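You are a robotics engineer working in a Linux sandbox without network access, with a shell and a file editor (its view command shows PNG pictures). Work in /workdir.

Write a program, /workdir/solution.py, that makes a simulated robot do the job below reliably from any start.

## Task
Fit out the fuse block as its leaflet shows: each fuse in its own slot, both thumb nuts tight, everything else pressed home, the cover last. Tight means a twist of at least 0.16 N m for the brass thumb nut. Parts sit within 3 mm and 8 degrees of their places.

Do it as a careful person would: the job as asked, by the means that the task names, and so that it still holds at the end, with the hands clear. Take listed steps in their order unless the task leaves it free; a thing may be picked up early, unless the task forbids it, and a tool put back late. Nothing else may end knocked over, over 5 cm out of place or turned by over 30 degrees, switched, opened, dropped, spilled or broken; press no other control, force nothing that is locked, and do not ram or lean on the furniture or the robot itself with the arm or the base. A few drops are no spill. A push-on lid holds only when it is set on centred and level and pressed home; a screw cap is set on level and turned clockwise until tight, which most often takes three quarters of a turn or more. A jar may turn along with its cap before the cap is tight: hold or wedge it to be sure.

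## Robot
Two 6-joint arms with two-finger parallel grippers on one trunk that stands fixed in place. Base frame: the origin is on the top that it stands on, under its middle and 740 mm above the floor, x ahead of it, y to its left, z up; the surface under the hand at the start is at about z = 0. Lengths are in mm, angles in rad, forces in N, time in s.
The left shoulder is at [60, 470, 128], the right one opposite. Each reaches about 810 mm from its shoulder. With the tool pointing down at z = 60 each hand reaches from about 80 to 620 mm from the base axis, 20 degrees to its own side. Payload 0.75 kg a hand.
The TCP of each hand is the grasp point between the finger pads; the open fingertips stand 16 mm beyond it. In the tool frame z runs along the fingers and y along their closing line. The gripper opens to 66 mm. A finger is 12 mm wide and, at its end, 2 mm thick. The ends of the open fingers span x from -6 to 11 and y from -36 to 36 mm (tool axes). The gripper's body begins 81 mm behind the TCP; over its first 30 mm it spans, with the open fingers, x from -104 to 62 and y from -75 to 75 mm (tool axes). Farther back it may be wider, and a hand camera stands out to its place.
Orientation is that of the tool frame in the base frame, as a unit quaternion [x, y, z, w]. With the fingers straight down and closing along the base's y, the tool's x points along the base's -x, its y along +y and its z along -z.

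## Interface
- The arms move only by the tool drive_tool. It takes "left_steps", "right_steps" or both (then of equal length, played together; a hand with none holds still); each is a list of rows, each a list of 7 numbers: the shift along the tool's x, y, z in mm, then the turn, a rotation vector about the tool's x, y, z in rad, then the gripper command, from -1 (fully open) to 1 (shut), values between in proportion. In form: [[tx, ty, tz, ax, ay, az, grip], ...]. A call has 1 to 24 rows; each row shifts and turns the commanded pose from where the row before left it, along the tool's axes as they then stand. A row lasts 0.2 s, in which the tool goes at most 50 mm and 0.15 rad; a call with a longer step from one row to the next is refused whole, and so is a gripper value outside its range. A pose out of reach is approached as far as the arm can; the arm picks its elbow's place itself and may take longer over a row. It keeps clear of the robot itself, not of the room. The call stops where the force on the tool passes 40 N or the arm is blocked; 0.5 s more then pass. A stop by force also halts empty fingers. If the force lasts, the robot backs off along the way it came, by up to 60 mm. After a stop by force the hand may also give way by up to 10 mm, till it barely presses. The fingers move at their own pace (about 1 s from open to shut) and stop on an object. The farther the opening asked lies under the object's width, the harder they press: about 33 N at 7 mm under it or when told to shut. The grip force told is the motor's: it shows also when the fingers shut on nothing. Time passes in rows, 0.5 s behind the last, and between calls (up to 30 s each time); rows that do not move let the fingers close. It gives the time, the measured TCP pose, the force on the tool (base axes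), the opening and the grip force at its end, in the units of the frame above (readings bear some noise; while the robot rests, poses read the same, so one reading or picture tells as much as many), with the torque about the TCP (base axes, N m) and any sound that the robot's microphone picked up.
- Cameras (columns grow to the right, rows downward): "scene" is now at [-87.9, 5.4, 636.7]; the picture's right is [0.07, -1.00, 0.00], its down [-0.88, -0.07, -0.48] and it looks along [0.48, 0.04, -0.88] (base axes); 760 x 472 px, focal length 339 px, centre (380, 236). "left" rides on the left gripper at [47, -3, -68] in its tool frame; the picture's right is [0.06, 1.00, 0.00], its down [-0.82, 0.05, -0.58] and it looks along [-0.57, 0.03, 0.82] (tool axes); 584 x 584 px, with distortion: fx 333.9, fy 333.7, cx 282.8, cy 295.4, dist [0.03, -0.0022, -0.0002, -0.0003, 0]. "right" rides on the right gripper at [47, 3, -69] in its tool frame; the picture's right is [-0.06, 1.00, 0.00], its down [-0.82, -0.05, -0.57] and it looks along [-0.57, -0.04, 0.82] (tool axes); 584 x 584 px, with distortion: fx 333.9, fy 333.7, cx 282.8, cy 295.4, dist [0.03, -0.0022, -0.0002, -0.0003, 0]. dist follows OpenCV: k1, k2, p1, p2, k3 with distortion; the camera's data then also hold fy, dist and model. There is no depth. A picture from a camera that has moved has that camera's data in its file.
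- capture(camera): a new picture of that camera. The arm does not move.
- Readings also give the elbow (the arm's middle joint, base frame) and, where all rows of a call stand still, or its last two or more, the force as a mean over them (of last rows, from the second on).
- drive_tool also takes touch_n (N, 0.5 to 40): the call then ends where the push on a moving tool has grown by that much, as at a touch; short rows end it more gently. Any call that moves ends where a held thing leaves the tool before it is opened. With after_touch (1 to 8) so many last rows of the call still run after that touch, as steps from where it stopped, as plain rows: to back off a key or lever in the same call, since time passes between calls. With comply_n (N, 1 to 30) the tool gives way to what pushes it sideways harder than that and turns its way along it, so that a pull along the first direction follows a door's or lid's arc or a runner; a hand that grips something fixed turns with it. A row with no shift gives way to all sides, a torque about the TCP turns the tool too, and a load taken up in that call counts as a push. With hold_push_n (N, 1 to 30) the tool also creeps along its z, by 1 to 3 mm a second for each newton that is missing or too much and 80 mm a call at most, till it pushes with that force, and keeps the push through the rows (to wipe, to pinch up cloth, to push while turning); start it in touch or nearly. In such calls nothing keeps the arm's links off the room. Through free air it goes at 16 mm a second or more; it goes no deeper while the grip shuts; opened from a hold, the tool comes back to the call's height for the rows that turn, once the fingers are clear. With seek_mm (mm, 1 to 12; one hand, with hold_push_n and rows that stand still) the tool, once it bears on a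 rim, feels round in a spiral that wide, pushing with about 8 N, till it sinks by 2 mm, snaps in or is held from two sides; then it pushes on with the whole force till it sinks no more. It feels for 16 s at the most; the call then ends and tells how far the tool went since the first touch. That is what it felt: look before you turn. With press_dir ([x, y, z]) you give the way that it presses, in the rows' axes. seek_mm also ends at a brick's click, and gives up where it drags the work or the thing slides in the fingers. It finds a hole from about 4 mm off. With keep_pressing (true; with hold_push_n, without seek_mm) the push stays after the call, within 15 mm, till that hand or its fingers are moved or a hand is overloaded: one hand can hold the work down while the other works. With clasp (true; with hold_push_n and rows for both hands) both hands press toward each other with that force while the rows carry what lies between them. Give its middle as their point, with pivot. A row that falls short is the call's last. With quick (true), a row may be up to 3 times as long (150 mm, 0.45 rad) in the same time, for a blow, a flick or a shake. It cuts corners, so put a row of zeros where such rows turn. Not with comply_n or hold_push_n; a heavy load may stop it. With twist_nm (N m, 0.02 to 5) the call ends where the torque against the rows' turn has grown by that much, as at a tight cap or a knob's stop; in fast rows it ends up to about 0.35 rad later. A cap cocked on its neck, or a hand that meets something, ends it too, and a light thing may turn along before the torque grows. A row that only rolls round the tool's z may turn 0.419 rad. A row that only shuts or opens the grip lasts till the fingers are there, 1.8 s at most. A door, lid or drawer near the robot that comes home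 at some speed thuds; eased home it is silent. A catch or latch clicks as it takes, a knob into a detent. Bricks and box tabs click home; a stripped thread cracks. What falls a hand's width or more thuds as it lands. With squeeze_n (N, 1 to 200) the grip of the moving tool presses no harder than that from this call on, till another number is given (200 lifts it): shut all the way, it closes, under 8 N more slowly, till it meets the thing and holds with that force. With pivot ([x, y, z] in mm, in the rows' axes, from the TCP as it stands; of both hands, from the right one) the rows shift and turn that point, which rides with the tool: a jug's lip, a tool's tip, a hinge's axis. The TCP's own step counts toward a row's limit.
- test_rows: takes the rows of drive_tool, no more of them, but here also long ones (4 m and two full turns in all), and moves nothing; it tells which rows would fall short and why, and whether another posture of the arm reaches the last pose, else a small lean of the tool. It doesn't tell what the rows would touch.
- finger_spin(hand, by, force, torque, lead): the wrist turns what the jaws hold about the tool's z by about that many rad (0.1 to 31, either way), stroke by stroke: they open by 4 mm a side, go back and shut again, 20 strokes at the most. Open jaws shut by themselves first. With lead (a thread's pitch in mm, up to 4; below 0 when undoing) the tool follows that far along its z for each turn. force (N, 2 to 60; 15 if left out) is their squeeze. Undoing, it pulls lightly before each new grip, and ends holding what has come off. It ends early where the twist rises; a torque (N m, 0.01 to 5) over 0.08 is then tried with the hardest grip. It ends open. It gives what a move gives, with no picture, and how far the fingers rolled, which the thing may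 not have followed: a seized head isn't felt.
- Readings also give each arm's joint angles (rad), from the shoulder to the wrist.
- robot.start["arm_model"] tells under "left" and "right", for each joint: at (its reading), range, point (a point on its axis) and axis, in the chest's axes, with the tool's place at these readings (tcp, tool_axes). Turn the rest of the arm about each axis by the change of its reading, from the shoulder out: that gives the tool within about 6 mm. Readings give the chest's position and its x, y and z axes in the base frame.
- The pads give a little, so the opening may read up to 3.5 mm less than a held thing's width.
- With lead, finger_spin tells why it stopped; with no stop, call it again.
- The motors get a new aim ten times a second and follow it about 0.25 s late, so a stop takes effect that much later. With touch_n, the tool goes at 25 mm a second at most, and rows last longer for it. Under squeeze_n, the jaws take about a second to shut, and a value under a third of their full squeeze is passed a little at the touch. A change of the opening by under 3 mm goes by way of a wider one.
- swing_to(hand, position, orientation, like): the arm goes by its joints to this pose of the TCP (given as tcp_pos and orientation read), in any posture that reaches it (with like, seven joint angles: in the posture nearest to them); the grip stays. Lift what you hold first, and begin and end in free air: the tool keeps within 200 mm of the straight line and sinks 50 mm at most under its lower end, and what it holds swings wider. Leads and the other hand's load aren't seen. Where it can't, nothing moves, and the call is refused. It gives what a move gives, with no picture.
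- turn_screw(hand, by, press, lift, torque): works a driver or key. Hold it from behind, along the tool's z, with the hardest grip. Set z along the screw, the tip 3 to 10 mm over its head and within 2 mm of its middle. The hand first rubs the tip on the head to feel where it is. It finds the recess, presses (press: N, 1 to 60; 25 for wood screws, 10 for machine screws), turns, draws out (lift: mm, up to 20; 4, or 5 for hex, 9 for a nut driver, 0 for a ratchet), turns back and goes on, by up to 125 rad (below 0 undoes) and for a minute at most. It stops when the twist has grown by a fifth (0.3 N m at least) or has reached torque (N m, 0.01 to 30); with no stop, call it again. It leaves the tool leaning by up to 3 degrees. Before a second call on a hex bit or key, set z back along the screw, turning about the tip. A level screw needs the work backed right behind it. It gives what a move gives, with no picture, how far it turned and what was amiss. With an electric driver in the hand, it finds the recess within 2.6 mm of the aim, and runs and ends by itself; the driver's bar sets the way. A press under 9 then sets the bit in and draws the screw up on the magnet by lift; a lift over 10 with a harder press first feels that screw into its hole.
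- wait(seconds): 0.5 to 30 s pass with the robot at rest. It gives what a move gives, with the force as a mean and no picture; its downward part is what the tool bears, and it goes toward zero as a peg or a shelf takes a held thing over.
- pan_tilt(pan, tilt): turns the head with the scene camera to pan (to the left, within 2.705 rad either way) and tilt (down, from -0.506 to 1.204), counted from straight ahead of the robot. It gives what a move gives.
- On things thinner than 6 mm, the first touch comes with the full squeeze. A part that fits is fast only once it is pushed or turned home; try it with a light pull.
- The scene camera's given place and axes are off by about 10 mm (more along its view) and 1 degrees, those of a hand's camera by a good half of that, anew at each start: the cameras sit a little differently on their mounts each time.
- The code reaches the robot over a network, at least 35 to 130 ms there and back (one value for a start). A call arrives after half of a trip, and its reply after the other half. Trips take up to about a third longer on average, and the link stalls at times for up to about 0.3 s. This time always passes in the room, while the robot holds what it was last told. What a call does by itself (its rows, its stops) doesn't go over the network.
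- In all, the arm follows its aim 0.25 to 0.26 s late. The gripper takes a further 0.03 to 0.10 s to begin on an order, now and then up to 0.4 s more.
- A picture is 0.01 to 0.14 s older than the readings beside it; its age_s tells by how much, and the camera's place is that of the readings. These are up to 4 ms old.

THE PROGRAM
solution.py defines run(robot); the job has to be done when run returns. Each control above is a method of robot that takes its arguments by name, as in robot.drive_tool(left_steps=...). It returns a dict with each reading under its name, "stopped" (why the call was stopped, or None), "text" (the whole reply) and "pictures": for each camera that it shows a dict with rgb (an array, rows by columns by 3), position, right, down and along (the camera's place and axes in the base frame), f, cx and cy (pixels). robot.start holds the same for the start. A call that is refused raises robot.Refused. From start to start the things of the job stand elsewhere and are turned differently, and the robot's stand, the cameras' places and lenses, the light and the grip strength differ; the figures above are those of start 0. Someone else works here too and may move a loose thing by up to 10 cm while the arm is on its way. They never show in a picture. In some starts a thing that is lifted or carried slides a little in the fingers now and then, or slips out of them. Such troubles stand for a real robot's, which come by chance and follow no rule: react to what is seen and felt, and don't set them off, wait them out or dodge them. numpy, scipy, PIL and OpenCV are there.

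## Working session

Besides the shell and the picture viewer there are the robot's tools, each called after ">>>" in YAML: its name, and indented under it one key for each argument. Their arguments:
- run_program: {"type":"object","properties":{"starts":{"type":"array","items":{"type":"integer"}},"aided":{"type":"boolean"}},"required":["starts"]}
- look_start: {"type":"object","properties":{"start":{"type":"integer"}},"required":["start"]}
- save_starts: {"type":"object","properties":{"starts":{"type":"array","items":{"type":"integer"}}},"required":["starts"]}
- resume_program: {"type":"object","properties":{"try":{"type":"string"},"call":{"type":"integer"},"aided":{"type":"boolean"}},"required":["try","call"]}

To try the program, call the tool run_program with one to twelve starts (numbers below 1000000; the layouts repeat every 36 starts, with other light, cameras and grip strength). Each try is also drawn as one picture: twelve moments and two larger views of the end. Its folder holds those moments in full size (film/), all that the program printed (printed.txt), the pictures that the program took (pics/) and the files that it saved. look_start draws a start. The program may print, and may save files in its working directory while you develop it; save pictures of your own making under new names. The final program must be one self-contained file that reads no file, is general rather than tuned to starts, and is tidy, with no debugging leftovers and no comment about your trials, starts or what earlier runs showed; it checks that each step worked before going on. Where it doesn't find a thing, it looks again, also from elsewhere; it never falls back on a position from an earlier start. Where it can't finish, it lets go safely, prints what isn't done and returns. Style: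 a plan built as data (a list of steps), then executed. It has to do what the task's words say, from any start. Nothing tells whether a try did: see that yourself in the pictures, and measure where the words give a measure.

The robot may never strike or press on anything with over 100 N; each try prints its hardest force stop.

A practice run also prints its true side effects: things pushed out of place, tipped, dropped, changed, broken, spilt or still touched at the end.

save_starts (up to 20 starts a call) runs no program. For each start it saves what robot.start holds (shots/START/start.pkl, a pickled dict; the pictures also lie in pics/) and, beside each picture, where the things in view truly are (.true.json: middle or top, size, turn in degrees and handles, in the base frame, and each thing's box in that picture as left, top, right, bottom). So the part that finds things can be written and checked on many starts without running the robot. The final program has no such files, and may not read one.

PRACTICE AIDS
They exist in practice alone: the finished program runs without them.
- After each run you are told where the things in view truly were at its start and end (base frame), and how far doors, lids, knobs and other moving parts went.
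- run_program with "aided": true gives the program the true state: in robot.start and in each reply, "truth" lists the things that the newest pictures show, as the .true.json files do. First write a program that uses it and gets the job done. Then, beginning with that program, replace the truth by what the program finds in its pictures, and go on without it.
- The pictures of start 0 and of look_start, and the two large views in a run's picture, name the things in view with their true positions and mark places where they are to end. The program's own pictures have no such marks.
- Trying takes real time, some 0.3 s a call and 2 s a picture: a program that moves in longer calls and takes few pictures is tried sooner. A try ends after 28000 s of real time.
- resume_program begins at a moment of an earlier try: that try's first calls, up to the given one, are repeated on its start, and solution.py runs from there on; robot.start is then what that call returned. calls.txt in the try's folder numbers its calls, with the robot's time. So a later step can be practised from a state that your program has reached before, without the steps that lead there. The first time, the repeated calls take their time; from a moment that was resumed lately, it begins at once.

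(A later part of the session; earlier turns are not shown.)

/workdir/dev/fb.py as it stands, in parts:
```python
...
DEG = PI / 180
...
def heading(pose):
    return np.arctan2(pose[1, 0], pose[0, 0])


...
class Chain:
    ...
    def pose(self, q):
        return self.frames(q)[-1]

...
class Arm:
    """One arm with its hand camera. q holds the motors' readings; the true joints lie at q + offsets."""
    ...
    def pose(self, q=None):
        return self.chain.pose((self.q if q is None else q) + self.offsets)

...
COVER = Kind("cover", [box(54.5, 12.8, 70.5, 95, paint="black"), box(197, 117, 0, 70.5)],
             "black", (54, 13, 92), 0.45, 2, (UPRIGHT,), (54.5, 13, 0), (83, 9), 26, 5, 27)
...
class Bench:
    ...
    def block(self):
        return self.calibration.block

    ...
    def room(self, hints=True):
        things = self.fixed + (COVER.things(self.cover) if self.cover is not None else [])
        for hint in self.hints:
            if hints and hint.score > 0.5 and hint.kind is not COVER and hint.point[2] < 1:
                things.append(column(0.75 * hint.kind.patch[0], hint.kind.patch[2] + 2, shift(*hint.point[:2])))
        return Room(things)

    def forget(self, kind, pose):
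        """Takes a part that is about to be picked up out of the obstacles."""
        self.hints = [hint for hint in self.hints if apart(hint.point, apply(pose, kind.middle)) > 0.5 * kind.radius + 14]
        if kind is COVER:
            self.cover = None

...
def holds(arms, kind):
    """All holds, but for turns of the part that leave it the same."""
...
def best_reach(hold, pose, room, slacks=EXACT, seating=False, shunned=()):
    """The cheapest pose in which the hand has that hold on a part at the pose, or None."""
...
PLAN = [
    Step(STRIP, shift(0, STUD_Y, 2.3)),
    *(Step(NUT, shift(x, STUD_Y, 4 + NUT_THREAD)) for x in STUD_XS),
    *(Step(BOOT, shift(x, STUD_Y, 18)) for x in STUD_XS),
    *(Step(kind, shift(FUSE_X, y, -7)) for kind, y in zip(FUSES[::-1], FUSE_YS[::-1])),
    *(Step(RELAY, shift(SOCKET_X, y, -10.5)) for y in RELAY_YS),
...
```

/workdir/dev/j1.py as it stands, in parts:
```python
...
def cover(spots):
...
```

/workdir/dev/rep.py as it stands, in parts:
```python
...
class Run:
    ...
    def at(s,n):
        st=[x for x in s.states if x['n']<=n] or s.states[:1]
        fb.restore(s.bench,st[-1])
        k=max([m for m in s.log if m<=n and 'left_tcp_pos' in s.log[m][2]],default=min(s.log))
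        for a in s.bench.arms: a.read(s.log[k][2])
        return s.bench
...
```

```bash
cd /workdir/dev; cat > t5.py <<'E'
import os,sys; os.environ['OMP_NUM_THREADS']=os.environ['OPENBLAS_NUM_THREADS']='1'
from rep import *
fb.Arm.admits=lambda s,p,o: True
for st in (184,186,194,201):
    R=Run(f'035_start{st}'); b=R.at(R.states[-1]['n']); pose=b.cover.copy(); b.forget(COVER,pose)
    seat=b.block@PLAN[-1].seat; room=b.room()
    print(st,b.block[:3,3],pose[:3,3],heading(pose)/DEG, [(h.kind.name,h.score,h.point) for h in b.hints][:5])
    for h in holds(b.arms,COVER):
        tip=np.degrees(np.arccos(-h.held[2,2]))
        if tip<20:
            p=best_reach(h,pose,room); s=best_reach(h,seat,room,seating=True)
            print('  ',h.arm.side,h.width,round(tip),p and round(p.cost,2),s and round(s.cost,2))
E
python3 t5.py | head -60
```

```text
184 [297.44  58.71  40.  ] [ 514.83 -212.14   -3.09] 64.8858152898336 [('cover', np.float32(0.4067829), array([232.,  -4.,   8.])), ('cover', np.float32(0.40321162), array([ 64., -16.,   0.])), ('cover', np.float32(0.37192947), array([502., 336.,   0.])), ('cover', np.float32(0.3487856), array([ 208., -410.,    0.])), ('cover', np.float32(0.33589026), array([226., 202.,   0.]))]
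   left 54.5 15 None 0.68
   left 54.5 0 None 0.13
   left 54.5 15 None 0.68
   left 13 15 None 0.67
   left 13 0 None 0.13
   left 13 15 None 0.75
   right 54.5 15 0.71 0.82
   right 54.5 0 0.17 None
   right 54.5 15 0.71 0.81
   right 13 15 0.7 0.75
   right 13 0 0.17 None
   right 13 15 0.72 0.82
186 [291.41  53.32  40.  ] [ 515.64 -291.21   -1.59] -81.78402426370145 [('cover', np.float32(0.4534033), array([ 630., -150.,    0.])), ('cover', np.float32(0.3984536), array([ 62., -14.,   0.])), ('cover', np.float32(0.3564879), array([216., 172.,   0.])), ('cover', np.float32(0.35350278), array([ 476., -556.,    0.])), ('cover', np.float32(0.3396942), array([ 200., -422.,    0.]))]
   left 54.5 15 None 0.68
   left 54.5 0 None 0.13
   left 54.5 15 None 0.68
   left 13 15 None 0.67
   left 13 0 None 0.13
   left 13 15 None 0.74
   right 54.5 15 0.69 0.8
   right 54.5 0 0.15 None
   right 54.5 15 0.78 0.8
   right 13 15 0.7 0.74
   right 13 0 0.14 None
   right 13 15 0.7 0.8
194 [306.43  54.71  40.  ] [ 383.79 -334.35   -0.28] 14.475750119747955 [('cover', np.float32(0.60470307), array([ 694., -268.,    0.])), ('cover', np.float32(0.5113344), array([ 640., -156.,    0.])), ('cover', np.float32(0.40328506), array([518., 252.,   0.])), ('cover', np.float32(0.39820302), array([ 210., -416.,    0.])), ('cover', np.float32(0.39037958), array([220., 430.,   0.]))]
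   left 54.5 15 None 0.68
   left 54.5 0 None 0.13
   left 54.5 15 None 0.68
   left 13 15 None 0.68
   left 13 0 None 0.14
   left 13 15 None 0.74
   right 54.5 15 0.7 0.82
   right 54.5 0 0.14 None
   right 54.5 15 0.7 0.81
   right 13 15 0.76 0.75
   right 13 0 0.14 None
   right 13 15 0.71 0.8
201 [242.59 103.55  40.  ] [ 449.23 -181.72   -1.97] 79.25715270168371 [('cover', np.float32(0.5483981), array([ 638., -146.,    0.])), ('cover', np.float32(0.46462944), array([226., 432.,  14.])), ('cover', np.float32(0.44583485), array([ -20., -180.,    0.])), ('cover', np.float32(0.3603878), array([ 196., -414.,    0.])), ('cover', np.float32(0.4667575), array([190., -34.,   0.]))]
   left 54.5 15 None 0.68
   left 54.5 0 None 0.11
   left 54.5 15 None 0.68
   left 13 15 None 0.69
   left 13 0 None 0.11
   left 13 15 None 0.73
   right 54.5 15 0.68 None
   right 54.5 0 0.14 None
   right 54.5 15 0.68 None
   right 13 15 0.68 0.79
   right 13 0 0.14 None
   right 13 15 0.68 0.93
```

```bash
cd /workdir; cat src/p5_room.py
```

```text
# ---------------------------------------------------------------- keeping clear; a thing is an array of its corners

STUD_XS, STUD_Y, STUD_TOP = (28.1, -28.1), -73.0, 28.5
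REST_SIZE, LEAFLET_WIDTH = (124, 224, 14), 420


def cuboid(length, width, height, at):
    return apply(at, list(product((-length / 2, length / 2), (-width / 2, width / 2), (0, height))))


def column(radius, height, at):
    return apply(at, [[radius * np.cos(a), radius * np.sin(a), height] for a in np.arange(12) * PI / 6])


def robot_things():
    things = [column(50, 50, shift()), column(33, 400, shift()), column(31, 400, shift(-15))]
    for y in (-470, 470):
        things += [column(103, 20, shift(60, y)), column(80, 150, shift(60, y)), cuboid(200, 140, 60, shift(-70, y))]
    return things


def block_things(block):
    foot = block @ shift(z=-BLOCK_TOP)
    things = [cuboid(*size, foot) for size in ((142, 258, 8), (118, 198, 14), (28, 240, 17), (108, 190, BLOCK_TOP))]
    return things + [column(3, STUD_TOP, block @ shift(x, STUD_Y)) for x in STUD_XS]


def leaflet_things(foot):
    """The leaflet, which leans back from its foot, as a flight of steps, and the wall that may stand behind it."""
    steps = [cuboid(200 - 0.7 * height, LEAFLET_WIDTH + 10, height + 22, foot @ shift(100 + 0.35 * height))
             for height in range(0, 265, 22)]
    return steps + [cuboid(400, 2000, 600, shift(foot[0, 3] + 400))]


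class Relief:
    """The height of the things over each point of the table, each thing widened by a margin."""

    CORNER = np.array([-200, -850])

    def __init__(self, things, margin=0):
        self.heights = np.zeros((1050, 1700), np.int16)
        for corners in sorted(things, key=lambda corners: corners[:, 2].max()):
            outline = cv2.convexHull(np.int32((corners[:, :2] - self.CORNER)[:, ::-1] * 16))
            top = round(corners[:, 2].max())
            cv2.fillConvexPoly(self.heights, outline, top, shift=4)
            if margin:
                cv2.polylines(self.heights, [outline], True, top, 2 * margin, shift=4)

    def __call__(self, points):
        cells = np.clip(np.int32(points[..., :2] - self.CORNER + 0.5), 0, np.array(self.heights.shape) - 1)
        return self.heights[cells[..., 0], cells[..., 1]]

    def hides(self, points, eye):
        """Which points cannot be seen from the eye."""
        rays = (eye - points) / np.maximum(eye[2] - points[..., 2:], 1)
        return np.any([self(points + rise * rays) > points[..., 2] + rise for rise in (8, 16, 26, 45, 80, 120)], 0)


def lattice(low, high, pitch):
    """Points on the surface of a box."""
    axes = [np.linspace(a, b, int(np.ceil((b - a) / pitch)) + 1) for a, b in zip(low, high)]
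    points = np.array(list(product(*axes)))
    return points[np.any((points == low) | (points == high), 1)]


def finger_points():
    """Points on the finger that lies toward the tool's +y, when the jaws are shut."""
    return np.array([[x, y, TIP[2] - depth] for depth in np.r_[0:20:4, 20:101:8]
                     for x in np.linspace(max(-2 - 0.24 * depth, -22), min(8.3 + 0.28 * depth, 26), 3)
                     for y in (0, min(2 + 0.28 * depth + 0.002 * depth ** 2, 28))])


TIP = np.array([3.2, 0, 17])   # the middle of the fingers' ends, in the tool frame
FINGER = finger_points()
PALM = np.vstack([lattice([-25, -75, -115], [25, 75, -81], 17), lattice([34, -15, -95], [62, 15, -58], 15),
                  lattice([-104, -26, -160], [-25, 26, -111], 18), lattice([-40, -45, -215], [40, 45, -115], 25)])


def hand_points(opening):
    finger = FINGER + [0, opening / 2, 0]
    return np.vstack([finger, finger * [1, -1, 1], PALM])


class Room:
    """The things that a hand has to keep clear of."""

    MARGINS = (1, 4, 10, 22)

    def __init__(self, things):
        self.ground = Relief(things)
        self.widened = [Relief(things, margin) for margin in self.MARGINS]

    def margin(self, pose, points):
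        """The widest margin that points in the tool frame keep; those near the fingertips may stand on things."""
        placed = apply(pose, points)
        heed = np.clip((TIP[2] - points[:, 2]) / 100, 0, 1)
        kept = 0
        for margin, relief in zip(self.MARGINS, self.widened):
            if np.any(placed[:, 2] + 0.3 < relief(placed) + heed * (margin + 3)):
                break
            kept = margin
        return kept

    def route(self, arm, goal, points):
        """The postures that lead the points to the goal with the least close passing."""
        def risk(path):
            total = 0.0
            for start, end in zip([arm.q, *path], path):
                span = np.abs(end - start) @ [500, 500, 400, 150, 200, 100]
                shares = np.linspace(0, 1, int(span / 15) + 2)[1:]
                for share in shares:
                    pose = arm.pose(start + share * (end - start))
                    placed = apply(pose, points)
                    near, wide = (np.min(placed[:, 2] - relief(placed)) for relief in self.widened[1::2])
                    barred = pose[2, 3] < 120 and arm.from_foot(pose, arm.opening) < FOOT_BULGE
                    total += span / len(shares) * (1 + 30 * (wide < 25) + 300 * barred + 1000 * (near < 4))
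            return total

        def raised(q, height):
            lifted = arm.nearest(arm.lifted(arm.pose(q), max(0, height - arm.pose(q)[2, 3])))
            return q if lifted is None or abs(lifted[5] - q[5]) > 1.5 else lifted

        paths = [[goal]] + [[raised(arm.q, height), raised(goal, height), goal] for height in (110, 160, 210, 270)]
        start, end = paths[3][:2]
        aside = arm.solve(pointing([270, 0.6 * arm.chain.shoulder[1], 250]))
        paths.append([start, np.r_[aside[:5], start[5]], np.r_[aside[:5], end[5]], end, goal])
        return min(paths, key=risk)


def pointing(point, yaw=0.0, lean=0.0, toward=None):
    """A tool pose with the camera looking along the yaw, and the wrist leant toward a bearing (or along the yaw)."""
    toward = yaw if toward is None else toward
    return shift(*point) @ turn(z=toward) @ turn(y=lean) @ turn(z=yaw - toward) @ DOWN
```

```bash
cd /workdir; for s in 184 186 194 201; do echo == $s; awk '/===== cover/{f=1} f' runs/035_start$s/out.txt | grep -v -E "admits|level|ident|look at|truth" | cut -c1-150; done
```

```text
== 184
 975 1795.3 ===== cover at (0, 0) cpu 249 real 2288 MB 306
 981 1807.1 plan cover 14 1.445
 981 1807.1 pick right [ 515.04 -210.69   91.56] z [ 0.11  0.24 -0.97] x [-0.4  -0.88 -0.26] 27 0.699 [ 0.45  0.49  1.35  0.18  1.14 -0.73]
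 984 1812.4 hover right [-0.66 -0.14  0.  ] -0.753 0.7
 989 1819.5 down [ 0.86  0.39 -0.43]
 991 1821.4 shut [ 0.45  0.45 -1.69] 13.2 23.4
 992 1823.0 SETBACK the fingers stand 0.0 mm apart on the cover
1002 1838.3 plan cover 14 1.515
1002 1838.3 pick right [ 511.44 -208.92   89.9 ] z [ 0.23 -0.11 -0.97] x [ 0.87 -0.41  0.26] 66.0 0.707 [ 0.6   0.53  1.29 -0.25  1.24 -1.99]
1006 1847.7 hover right [-0.08  0.19  0.  ] 0.1 0.572
1010 1853.5 down [ 0.04 -0.13  0.46]
1012 1855.9 shut [-0.18  0.16 -0.8 ] 55.1 23.8
1015 1860.9 in hand 0.391 0.568
1015 1860.9 block not sighted
1015 1860.9 insert right [ 0.26  0.   -0.97] 0.808 [ 1.24  0.72  0.74 -0.25  1.61 -1.9 ]
1017 1864.1    over [-0.97  1.15 27.53] [0.31 0.4  0.03] [-1.0, -5.6, -2.0] 55.1 
1018 1865.6    21 [-0.51  0.51 19.74] [0.09 0.29 0.15] [1.8, 3.5, -0.8] 55.1 
1019 1867.0    16 [-0.56  0.55 14.84] [0.1  0.27 0.05] [1.6, 5.9, -1.2] 55.1 
1020 1868.4    10 [ 0.49  0.45 12.59] [ 0.01 -0.    0.05] [2.3, 3.5, -0.8] 55.1 
1022 1887.2    seek [ 0.86 -1.15  0.81] [-1.44 -2.1  -0.82] [0.3, 1.4, 2.0] 55.7 
1023 1888.3    press [2.17 4.17 0.26] [ 2.41 -3.22 -0.5 ] [9.1, 4.0, 26.8] 55.7 
1024 1889.3 STOP stopped in row 2 (right hand): the force on the tool passed its limit at 46 N (the readings are from after the stop); the commande
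1024 1889.3    press [4.25 6.02 1.  ] [ 3.64 -3.99 -0.29] [0.2, 3.0, 5.4] 56.1 
1028 1893.9 in hand -2.52 0.349
1028 1893.9 block not sighted
1028 1893.9 insert right [ 0.26  0.   -0.97] 0.808 [ 1.23  0.76  0.71 -0.24  1.62 -1.91]
1029 1895.7    over [-0.18  0.31 31.54] [ 0.3   0.1  -0.04] [-1.5, -4.5, -1.2] 55.9 
1030 1897.5    21 [ 1.02 -0.23 29.53] [-0.04 -0.7  -0.18] [1.5, 2.6, 0.1] 55.9 
1031 1902.4    seek [ 2.15 -0.78 -0.67] [-2.02 -0.7  -1.06] [0.5, 1.4, 4.7] 55.6 
1032 1903.6    press [ 2.1   6.34 -1.95] [ 2.59 -1.85 -1.23] [6.1, -4.8, 31.4] 56.0 snap
1037 1914.4 END cpu 254 real 2416
== 186
1069 1906.9 ===== cover at (0, 0) cpu 245 real 2376 MB 424
1075 1918.4 plan cover 14 1.44
1075 1918.4 pick right [ 516.49 -290.9    91.56] z [-0.04  0.26 -0.97] x [ 0.13 -0.96 -0.26] 27 0.701 [ 0.3   0.5   1.35  0.23  1.21 -1.56]
1078 1922.5 hover right [-0.66  2.03  0.  ] -0.034 0.594
1082 1928.7 down [-0.2  -0.35 -0.43]
1084 1930.5 shut [ 0.12 -0.66 -0.5 ] 13.1 31.2
1087 1936.7 in hand -1.488 0.381
1087 1936.7 block not sighted
1087 1936.7 insert right [ 0.    0.26 -0.97] 0.74 [ 1.14  0.63  0.93  0.07  1.27 -0.49]
1090 1941.2    over [-1.46  1.61 27.64] [0.17 0.26 0.57] [-2.1, -2.5, -1.8] 13.5 
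1091 1942.8    21 [ 1.48  0.01 18.25] [0.17 0.2  0.12] [0.6, 0.2, 0.5] 13.5 
1092 1944.0    16 [ 1.75 -0.11 14.3 ] [-0.16 -0.32  0.04] [2.3, 5.8, -0.1] 13.5 
1093 1945.4    10 [1.3  0.1  6.71] [ 0.08 -0.04  0.07] [0.1, 0.8, 0.0] 13.5 
1094 1946.6    5 [1.39 0.1  6.31] [ 0.08 -0.02  0.07] [1.3, 3.3, -1.9] 13.5 
1095 1948.3    0 [1.4  0.56 1.58] [ 0.04 -0.13  0.03] [3.4, 6.0, -0.6] 13.5 
1096 1949.5    press [ 1.28 -0.3  -1.59] [-0.68  0.38  0.4 ] [2.9, 11.7, 20.7] 13.5 snap
1100 1957.4 END cpu 247 real 2427
== 194
1039 2005.1 ===== cover at (0, 0) cpu 286 real 2488 MB 436
1045 2018.1 plan cover 14 1.508
1045 2018.1 pick right [ 384.08 -330.03   89.9 ] z [ 0.07 -0.25 -0.97] x [ 0.25 -0.93  0.26] 66.0 0.698 [ 0.57  0.13  1.91 -0.31  1.23 -1.16]
1048 2023.9 hover right [-0.42  0.07 -0.  ] -0.108 0.657
1052 2029.3 down [ 0.09 -0.55 -2.35]
1054 2031.5 shut [ 0.35 -0.6  -3.31] 55.1 30.6
1057 2037.8 in hand 0.028 0.587
1057 2037.8 block not sighted
1057 2037.8 insert right [ 0.26  0.   -0.97] 0.81 [ 1.25  0.84  0.57 -0.28  1.68 -1.95]
1060 2041.6    over [-0.89  1.21 27.21] [0.35 0.37 0.21] [1.4, 5.7, -0.5] 55.1 
1061 2043.2    21 [-0.52 -0.62 20.32] [-0.06  0.01 -0.05] [2.5, 6.4, -0.2] 55.1 
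1062 2044.5    16 [-0.52 -0.56 15.21] [-0.05  0.01 -0.11] [-0.4, 1.6, 0.5] 55.1 
1063 2045.9    10 [-0.77 -0.6  10.17] [-0.05  0.06 -0.15] [0.3, 1.7, -0.2] 55.1 
1064 2047.3    5 [-0.22 -0.57  4.17] [-0.05 -0.03 -0.09] [0.0, 2.3, -0.8] 55.1 
1065 2048.6    0 [-0.05 -0.71  2.61] [-0.11 -0.25 -0.1 ] [-0.2, 1.5, 4.4] 55.1 
1066 2049.8    press [0.68 6.33 2.39] [ 4.66 -1.77 -0.07] [8.3, -2.0, 29.2] 55.3 
1069 2053.8 in hand -0.933 0.404
1069 2053.8 block not sighted
1069 2053.8 insert right [ 0.26  0.   -0.97] 0.81 [ 1.24  0.84  0.58 -0.28  1.67 -1.95]
1070 2055.3    over [ 1.51 -0.03 31.84] [ 0.22 -0.53  0.55] [1.2, 4.6, 3.3] 55.4 
1071 2057.3    21 [ 1.58 -3.02 27.12] [-0.48 -0.63  0.36] [3.4, 4.4, 6.3] 55.4 
1072 2062.7    seek [ 0.97 -4.47  2.49] [-3.57 -0.91 -1.52] [0.4, -2.5, 0.4] 55.8 
1073 2065.2    16 [ 1.   -2.4  10.95] [-0.09  0.09 -0.59] [-0.7, -1.8, -3.6] 55.5 
1074 2066.4    10 [ 0.84 -2.34 10.25] [-0.07 -0.1  -0.46] [3.6, 6.1, 1.0] 55.5 
1075 2067.8    5 [ 0.81 -2.09  7.36] [-0.05 -0.08 -0.49] [1.5, 5.9, 0.9] 55.5 
1077 2086.3    seek [-0.28 -0.2   2.16] [-0.41 -0.71  0.74] [-0.2, 1.4, 0.4] 55.4 
1078 2087.7    0 [-0.19 -0.06  2.48] [-0.2  -0.34  0.04] [-3.0, -4.5, 1.0] 55.4 
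1079 2088.8    press [1.19 6.09 1.35] [ 4.29 -1.67  0.04] [9.9, 5.4, 34.4] 55.6 snap
1082 2092.5 HEARD pop
1082 2092.5 SETBACK the cover has popped out again
1087 2104.8 at seat [1.39 0.66 1.74] 0.48
1087 2104.8 plan cover 28 0.342
1087 2104.8 pick left [306.79  51.73 106.69] z [-0.01  0.01 -1.  ] x [-0.01  1.    0.01] 27 0.207 [ 1.06  0.5   1.27 -0.05  1.43 -0.51]
1090 2108.5 hover left [-0.3  -0.01  0.  ] -0.292 0.322
1092 2112.2 down [ 0.15 -0.55 -1.47]
1094 2113.9 shut [ 0.29 -0.17 -2.27] 13.4 31.0
1097 2116.8 in hand 0.254 0.477
1097 2116.8 block here [ 0.32  0.14 -0.  ] [0.15 0.06 0.03]
1097 2116.8 insert left [ 0. -0. -1.] 0.136 [ 1.06  0.48  1.19 -0.05  1.52 -0.51]
1098 2118.2    over [-0.3   0.27 28.77] [-0.08  0.39  0.14] [1.3, -3.2, -0.3] 13.4 
1099 2119.7    21 [-0.18  0.22 23.69] [ 0.08 -0.02  0.09] [0.9, -1.3, 0.3] 13.4 
1101 2139.4    seek [1.86 1.01 1.56] [ 1.12 -2.07  0.37] [-0.2, -0.8, 0.9] 13.4 
1102 2140.4    press [2.78 0.32 0.38] [ 0.52 -2.52  0.83] [3.3, -0.7, 23.9] 13.4 snap
1106 2147.0 END cpu 290 real 2626
== 201
1193 2259.6 ===== cover at (0, 0) cpu 217 real 2664 MB 301
1199 2273.0 plan cover 14 1.474
1199 2273.0 pick right [ 449.54 -180.45   91.56] z [ 0.05  0.25 -0.97] x [-0.17 -0.95 -0.26] 27 0.681 [ 0.57  0.38  1.53  0.21  1.02 -0.95]
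1202 2279.5 hover right [-0.83 -0.28  0.  ] -0.011 0.668
1207 2286.5 down [-1.08 -0.29 -0.87]
1209 2288.4 shut [-1.33 -1.24 -1.99] 13.2 19.5
1212 2294.2 in hand 0.028 0.384
1212 2294.2 block not sighted
1212 2294.2 insert right [ 0.    0.26 -0.97] 0.79 [ 1.24  0.78  0.63  0.08  1.43 -0.35]
1215 2298.5    over [ 0.03  0.23 29.71] [-0.15  0.04  0.17] [2.3, 5.8, -0.3] 13.2 
1216 2300.2    21 [ 0.2   0.76 20.81] [0.07 0.02 0.15] [2.0, 4.9, -0.8] 13.2 
1217 2301.6    16 [-0.27  0.13 17.62] [-0.02  0.13  0.06] [1.5, 5.8, -0.5] 13.2 
1218 2303.1    10 [-0.31  0.13 11.63] [0.08 0.14 0.01] [0.7, 5.3, -0.2] 13.2 
1219 2304.7    5 [-0.39  0.48  6.33] [ 0.05  0.17 -0.11] [1.3, 5.2, -0.7] 13.2 
1220 2306.2    0 [0.12 0.19 2.53] [ 0.04  0.04 -0.  ] [1.3, 4.5, -0.2] 13.2 
1221 2307.4    press [-2.28 -0.45 -1.11] [-0.93  0.92  0.44] [0.8, 10.5, 22.0] 13.2 snap
1225 2315.3 END cpu 219 real 2709
```

```bash
cd /workdir; awk '/===== green/{f=1} /===== orange/{f=0} f' runs/035_start189/out.txt | grep -v -E "admits" | cut -c1-170 | head -60; echo; awk '/===== white/{f=1} /===== blue/{f=0} f' runs/035_start191/out.txt | grep -v -E "admits" | cut -c1-170 | head -60
```

```text
 776 1478.8 ===== green fuse at (-24, 7) cpu 109 real 1866 MB 304
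 776 1478.8 look at green fuse [300. 114.   0.] 0.83025557
 781 1489.3 level green fuse [315.39 110.02   4.32] 0.793
 781 1489.3   ident 2 90 true ([305.0, 108.0, 3.0], 90)
 781 1489.3 plan green fuse 45 16.093
 781 1489.3 pick left [303.4  112.78  17.5 ] z [ 0.  0. -1.] x [-0.97  0.22 -0.  ] 33 1.326 [0.97 0.43 1.7  0.04 1.   0.77]
 784 1501.9 hover left [-0.24  0.11  0.  ] -0.252 0.698
 786 1505.4 down [ 0.24 -0.26  0.13]
 788 1507.1 shut [-0.04  0.04  0.33] 17.6 25.2
 789 1508.7 put left [319.12  -7.84  42.9 ] 0.492
 796 1519.0 level green fuse [319.81  21.1   45.43] 0.613
 796 1519.0   ident 1 90 true ([318.0, -1.0, 43.0], 90)
 796 1519.0 plan green fuse 78 14.997
 796 1519.0 pick right [320.05   0.44  58.39] z [-0.01  0.71 -0.71] x [ 0.01 -0.71 -0.71] 33 8.478 [ 0.9   0.43  1.78  1.02  0.56 -1.56]
 800 1534.7 hover right [ 0.25 -0.56  0.  ] -1.308 0.551
 802 1538.0 down [-0.41 -0.07  0.52]
 804 1539.8 shut [4.03 1.02 1.51] 17.9 24.9
 808 1548.8 in hand 0.287 0.382
 808 1548.8    truth green fuse [-2.74 -3.31  7.58] 178 90.0
 808 1548.8 block here [ 0.38 -0.7  -0.03] [-0.05  0.16 -0.08]
 808 1548.8 insert right [-0.    0.71 -0.71] 10.317 [0.92 0.2  2.06 1.14 0.52 1.48]
 810 1551.7    over [ 0.21 -0.65 11.11] [-0.2   0.17  0.18] [-1.7, -1.2, -0.1] 17.9 
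 811 1553.1    6 [-0.05 -0.19  5.58] [-0.06  0.25  0.14] [0.7, 0.3, 0.0] 17.9 
 813 1571.5    seek [0.07 6.62 0.23] [-1.36 -0.14  3.33] [0.1, 1.0, 1.9] 17.9 
 814 1573.3 SETBACK the green fuse has given way in the fingers
 814 1573.3 put right [151.15 -56.05   2.9 ] 2.877
 822 1590.3 look at green fuse [165.   -56.05   0.  ] 1
 826 1599.4 level green fuse [182.43 -55.77   3.62] 0.83
 826 1599.4   ident 2 90 true ([170.0, -59.0, 3.0], 90)
 831 1615.2 level green fuse [182.43 -56.03   2.85] 0.61
 831 1615.2   ident 4 90 true ([170.0, -59.0, 3.0], 90)
 831 1615.2 plan green fuse 68 14.917
 831 1615.2 pick right [163.73 -56.18  17.5 ] z [-0.  0. -1.] x [ 1.    0.01 -0.  ] 33 0.124 [ 1.33  0.41  1.74 -0.04  1.03 -1.86]
 836 1638.0 hover right [ 0.65 -0.54  0.  ] -0.171 0.715
 838 1641.5 down [ 0.7  -0.14 -1.28]
 840 1643.4 shut [-0.74  0.38 -0.44] 18.1 25.0
 841 1645.1 put right [319.12  -7.84  42.9 ] 0.572
 848 1655.7 level green fuse [319.34  -6.32  44.08] 0.656
 848 1655.7   ident 1 90 true ([318.0, 0.0, 43.0], 90)
 853 1666.4 level green fuse [319.3   -5.87  42.86] 0.698
 853 1666.4   ident 3 90 true ([318.0, 0.0, 43.0], 90)
 853 1666.4 plan green fuse 78 11.279
 853 1666.4 pick left [318.99  21.44  53.94] z [ 0.01 -0.71 -0.71] x [ 0.01 -0.71  0.71] 33 5.607 [0.87 0.38 1.86 1.18 0.51 1.55]
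 857 1688.4 hover left [-1.12 -0.31  0.  ] -1.004 0.654
 859 1691.9 down [-0.23 -0.69 -0.23]
 861 1693.7 shut [-2.65  0.99  2.15] 17.9 25.1
 865 1701.7 in hand -0.056 0.592
 865 1701.7    truth green fuse [-0.96 -3.82  0.07] 1 -90.0
 865 1701.7 block here [-0.87 -0.8   0.25] [-0.02 -0.01 -0.1 ]
 865 1701.7 insert left [ 0.   -0.71 -0.71] 5.672 [ 1.02  0.35  1.78  0.99  0.46 -1.28]
 866 1703.7    over [-0.55 -0.7  11.52] [-0.01  0.07  0.08] [0.5, 0.2, 1.3] 17.9 
 867 1705.2    6 [ 0.05 -0.67  6.34] [-0.28  0.05 -0.16] [-0.1, 3.2, 3.3] 17.9 
 868 1715.3    seek [ 0.81 -0.61 -0.93] [1.82 0.76 0.1 ] [-1.0, 3.8, 0.6] 18.1 snap
 879 1734.8 touch [ 1.4   0.56 -1.15] [-0.1, -0.2, 5.7]
 880 1735.8 pressed [ 1.92  0.12 -1.94] [-0.4, -3.2, 21.7]

 492  854.9 ===== white fuse at (-24, -39) cpu 75 real 1088 MB 301
 492  854.9 look at white fuse [382. -20.   0.] 0.7981434
 496  861.5 level white fuse [387.05  -5.63   5.65] 0.585
 496  861.5 free [387.01  -5.61   5.42] [0.03 1.   0.03] 0.6
 496  861.5   ident 2 90 true ([391.0, -17.0, 3.0], 90)
 496  861.5 plan white fuse 44 15.874
 496  861.5 pick right [382.7  -17.13  17.5 ] z [-0.  0. -1.] x [-0.35 -0.94 -0.  ] 33 1.465 [ 0.92  0.84  0.95  0.05  1.33 -0.32]
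 499  878.8 hover right [1.34 1.54 0.  ] 0.643 0.495
 503  884.9 down [-0.36 -0.83  0.95]
 505  887.0 shut [-0.5   0.27  2.16] 17.7 32.9
 506  888.6 put right [260.56 -63.44  42.9 ] 0.237
 513  901.2 level white fuse [260.95 -33.36  44.96] 0.426
 513  901.2 free [260.65 -61.04  45.02] [-0.  1.  0.] 0.444
 513  901.2   ident 1 90 true ([268.0, -49.0, 43.0], 90)
 513  901.2 plan white fuse 78 12.293
 513  901.2 pick right [260.99 -60.66  53.94] z [-0.    0.71 -0.71] x [-0.    0.71  0.71] 33 6.561 [0.9  0.22 2.14 1.39 0.43 1.27]
 516  912.0 hover right [ 0.82 -0.84  0.  ] -0.111 0.446
 518  915.7 down [-0.64  0.25  0.32]
 520  917.5 shut [-3.51  1.49  2.  ] 17.9 32.5
 523  923.9 in hand 0.074 0.297
 523  923.9    truth white fuse [5.48 2.98 6.36] 178 -90.0
 523  923.9 block here [ 1.09 -1.19  1.22] [ 0.19 -0.5   0.22]
 523  923.9 insert right [ 0.   -0.71 -0.71] 5.743 [ 1.23  0.64  1.28 -0.19  1.93  2.76]
 524  926.0    over [ 0.08  0.44 12.38] [-0.44  0.05 -0.08] [-0.4, -0.2, 0.4] 17.9 
 525  927.6    6 [-0.45 -2.1   6.03] [-0.67  0.02  0.1 ] [0.0, -2.8, 1.3] 17.9 
 527  946.2    seek [ 0.27 -8.25  0.31] [ 1.01  0.56 -1.01] [0.7, -0.9, 1.2] 17.9 
 528  948.0 SETBACK the white fuse has given way in the fingers
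 528  948.0 put right [ 91.15 -86.64   2.9 ] 2.881
 535  961.0 look at white fuse [105.   -86.64   0.  ] 1
 540  973.1 level white fuse [122.22 -85.47   3.8 ] 0.667
 540  973.1   ident 2 90 true ([118.0, -81.0, 3.0], 90)
 545  988.7 level white fuse [122.58 -85.62   2.26] 0.481
 545  988.7 free [122.57 -85.69   2.59] [ 0.11  0.99 -0.01] 0.517
 545  988.7   ident 4 90 true ([118.0, -81.0, 3.0], 90)
 545  988.7 plan white fuse 64 14.442
 545  988.7 pick right [103.88 -85.68  17.5 ] z [-0.  0. -1.] x [ 1.  0. -0.] 33 0.136 [ 1.43  0.31  1.91  0.05  0.91 -1.75]
 550 1016.3 hover right [-0.1  -0.36  0.  ] -0.505 0.621
 554 1022.3 down [-0.94 -0.28 -1.33]
 556 1024.4 shut [ 1.52 -0.9  -0.12] 17.9 32.7
 557 1026.1 put right [260.56 -63.44  42.9 ] 0.136
 564 1037.3 level white fuse [261.05 -64.29  43.85] 0.629
 564 1037.3   ident 1 90 true ([268.0, -53.0, 43.0], 90)
 568 1043.8 level white fuse [261.07 -64.51  43.53] 0.57
 568 1043.8 free [261.07 -64.48  43.58] [0. 1. 0.] 0.569
 568 1043.8   ident 3 90 true ([268.0, -53.0, 43.0], 90)
 568 1043.8 plan white fuse 78 11.166
 568 1043.8 pick left [261.1  -37.2   53.94] z [-0.   -0.71 -0.71] x [-0.   -0.71  0.71] 33 5.426 [1.08 0.44 1.78 1.04 0.37 1.71]
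 572 1069.7 hover left [0.39 1.23 0.  ] 0.304 0.671
 575 1074.7 down [ 0.46  0.77 -0.36]
 577 1076.5 shut [-1.58  2.69  3.07] 18.0 32.9
 581 1084.8 in hand -0.27 0.406
 581 1084.8    truth white fuse [ 6.07  0.32 -0.54] 1 -90.0
 581 1084.8 block here [-0.09  0.52  1.03] [ 0.36 -0.07 -0.01]
 581 1084.8 insert left [ 0.   -0.71 -0.71] 5.744 [ 1.25  0.54  1.45  0.54  0.41 -0.79]
 583 1088.1    over [-0.34 -0.56 11.17] [-0.05 -0.44 -0.06] [-0.1, 2.1, 0.9] 18.0 
 584 1089.6    6 [-0.37 -1.21  6.85] [ 0.11 -0.19 -0.  ] [-0.9, 2.3, 3.4] 18.0 
 585 1095.7    seek [-0.27  0.88  0.1 ] [ 2.07  0.19 -0.36] [-0.2, 0.4, 2.4] 18.0 snap
 596 1116.4 touch [ 0.11  1.54 -1.14] [-0.6, -1.7, 9.6]
 597 1117.4 pressed [ 0.13  1.09 -1.83] [-2.5, -2.4, 23.0]
```

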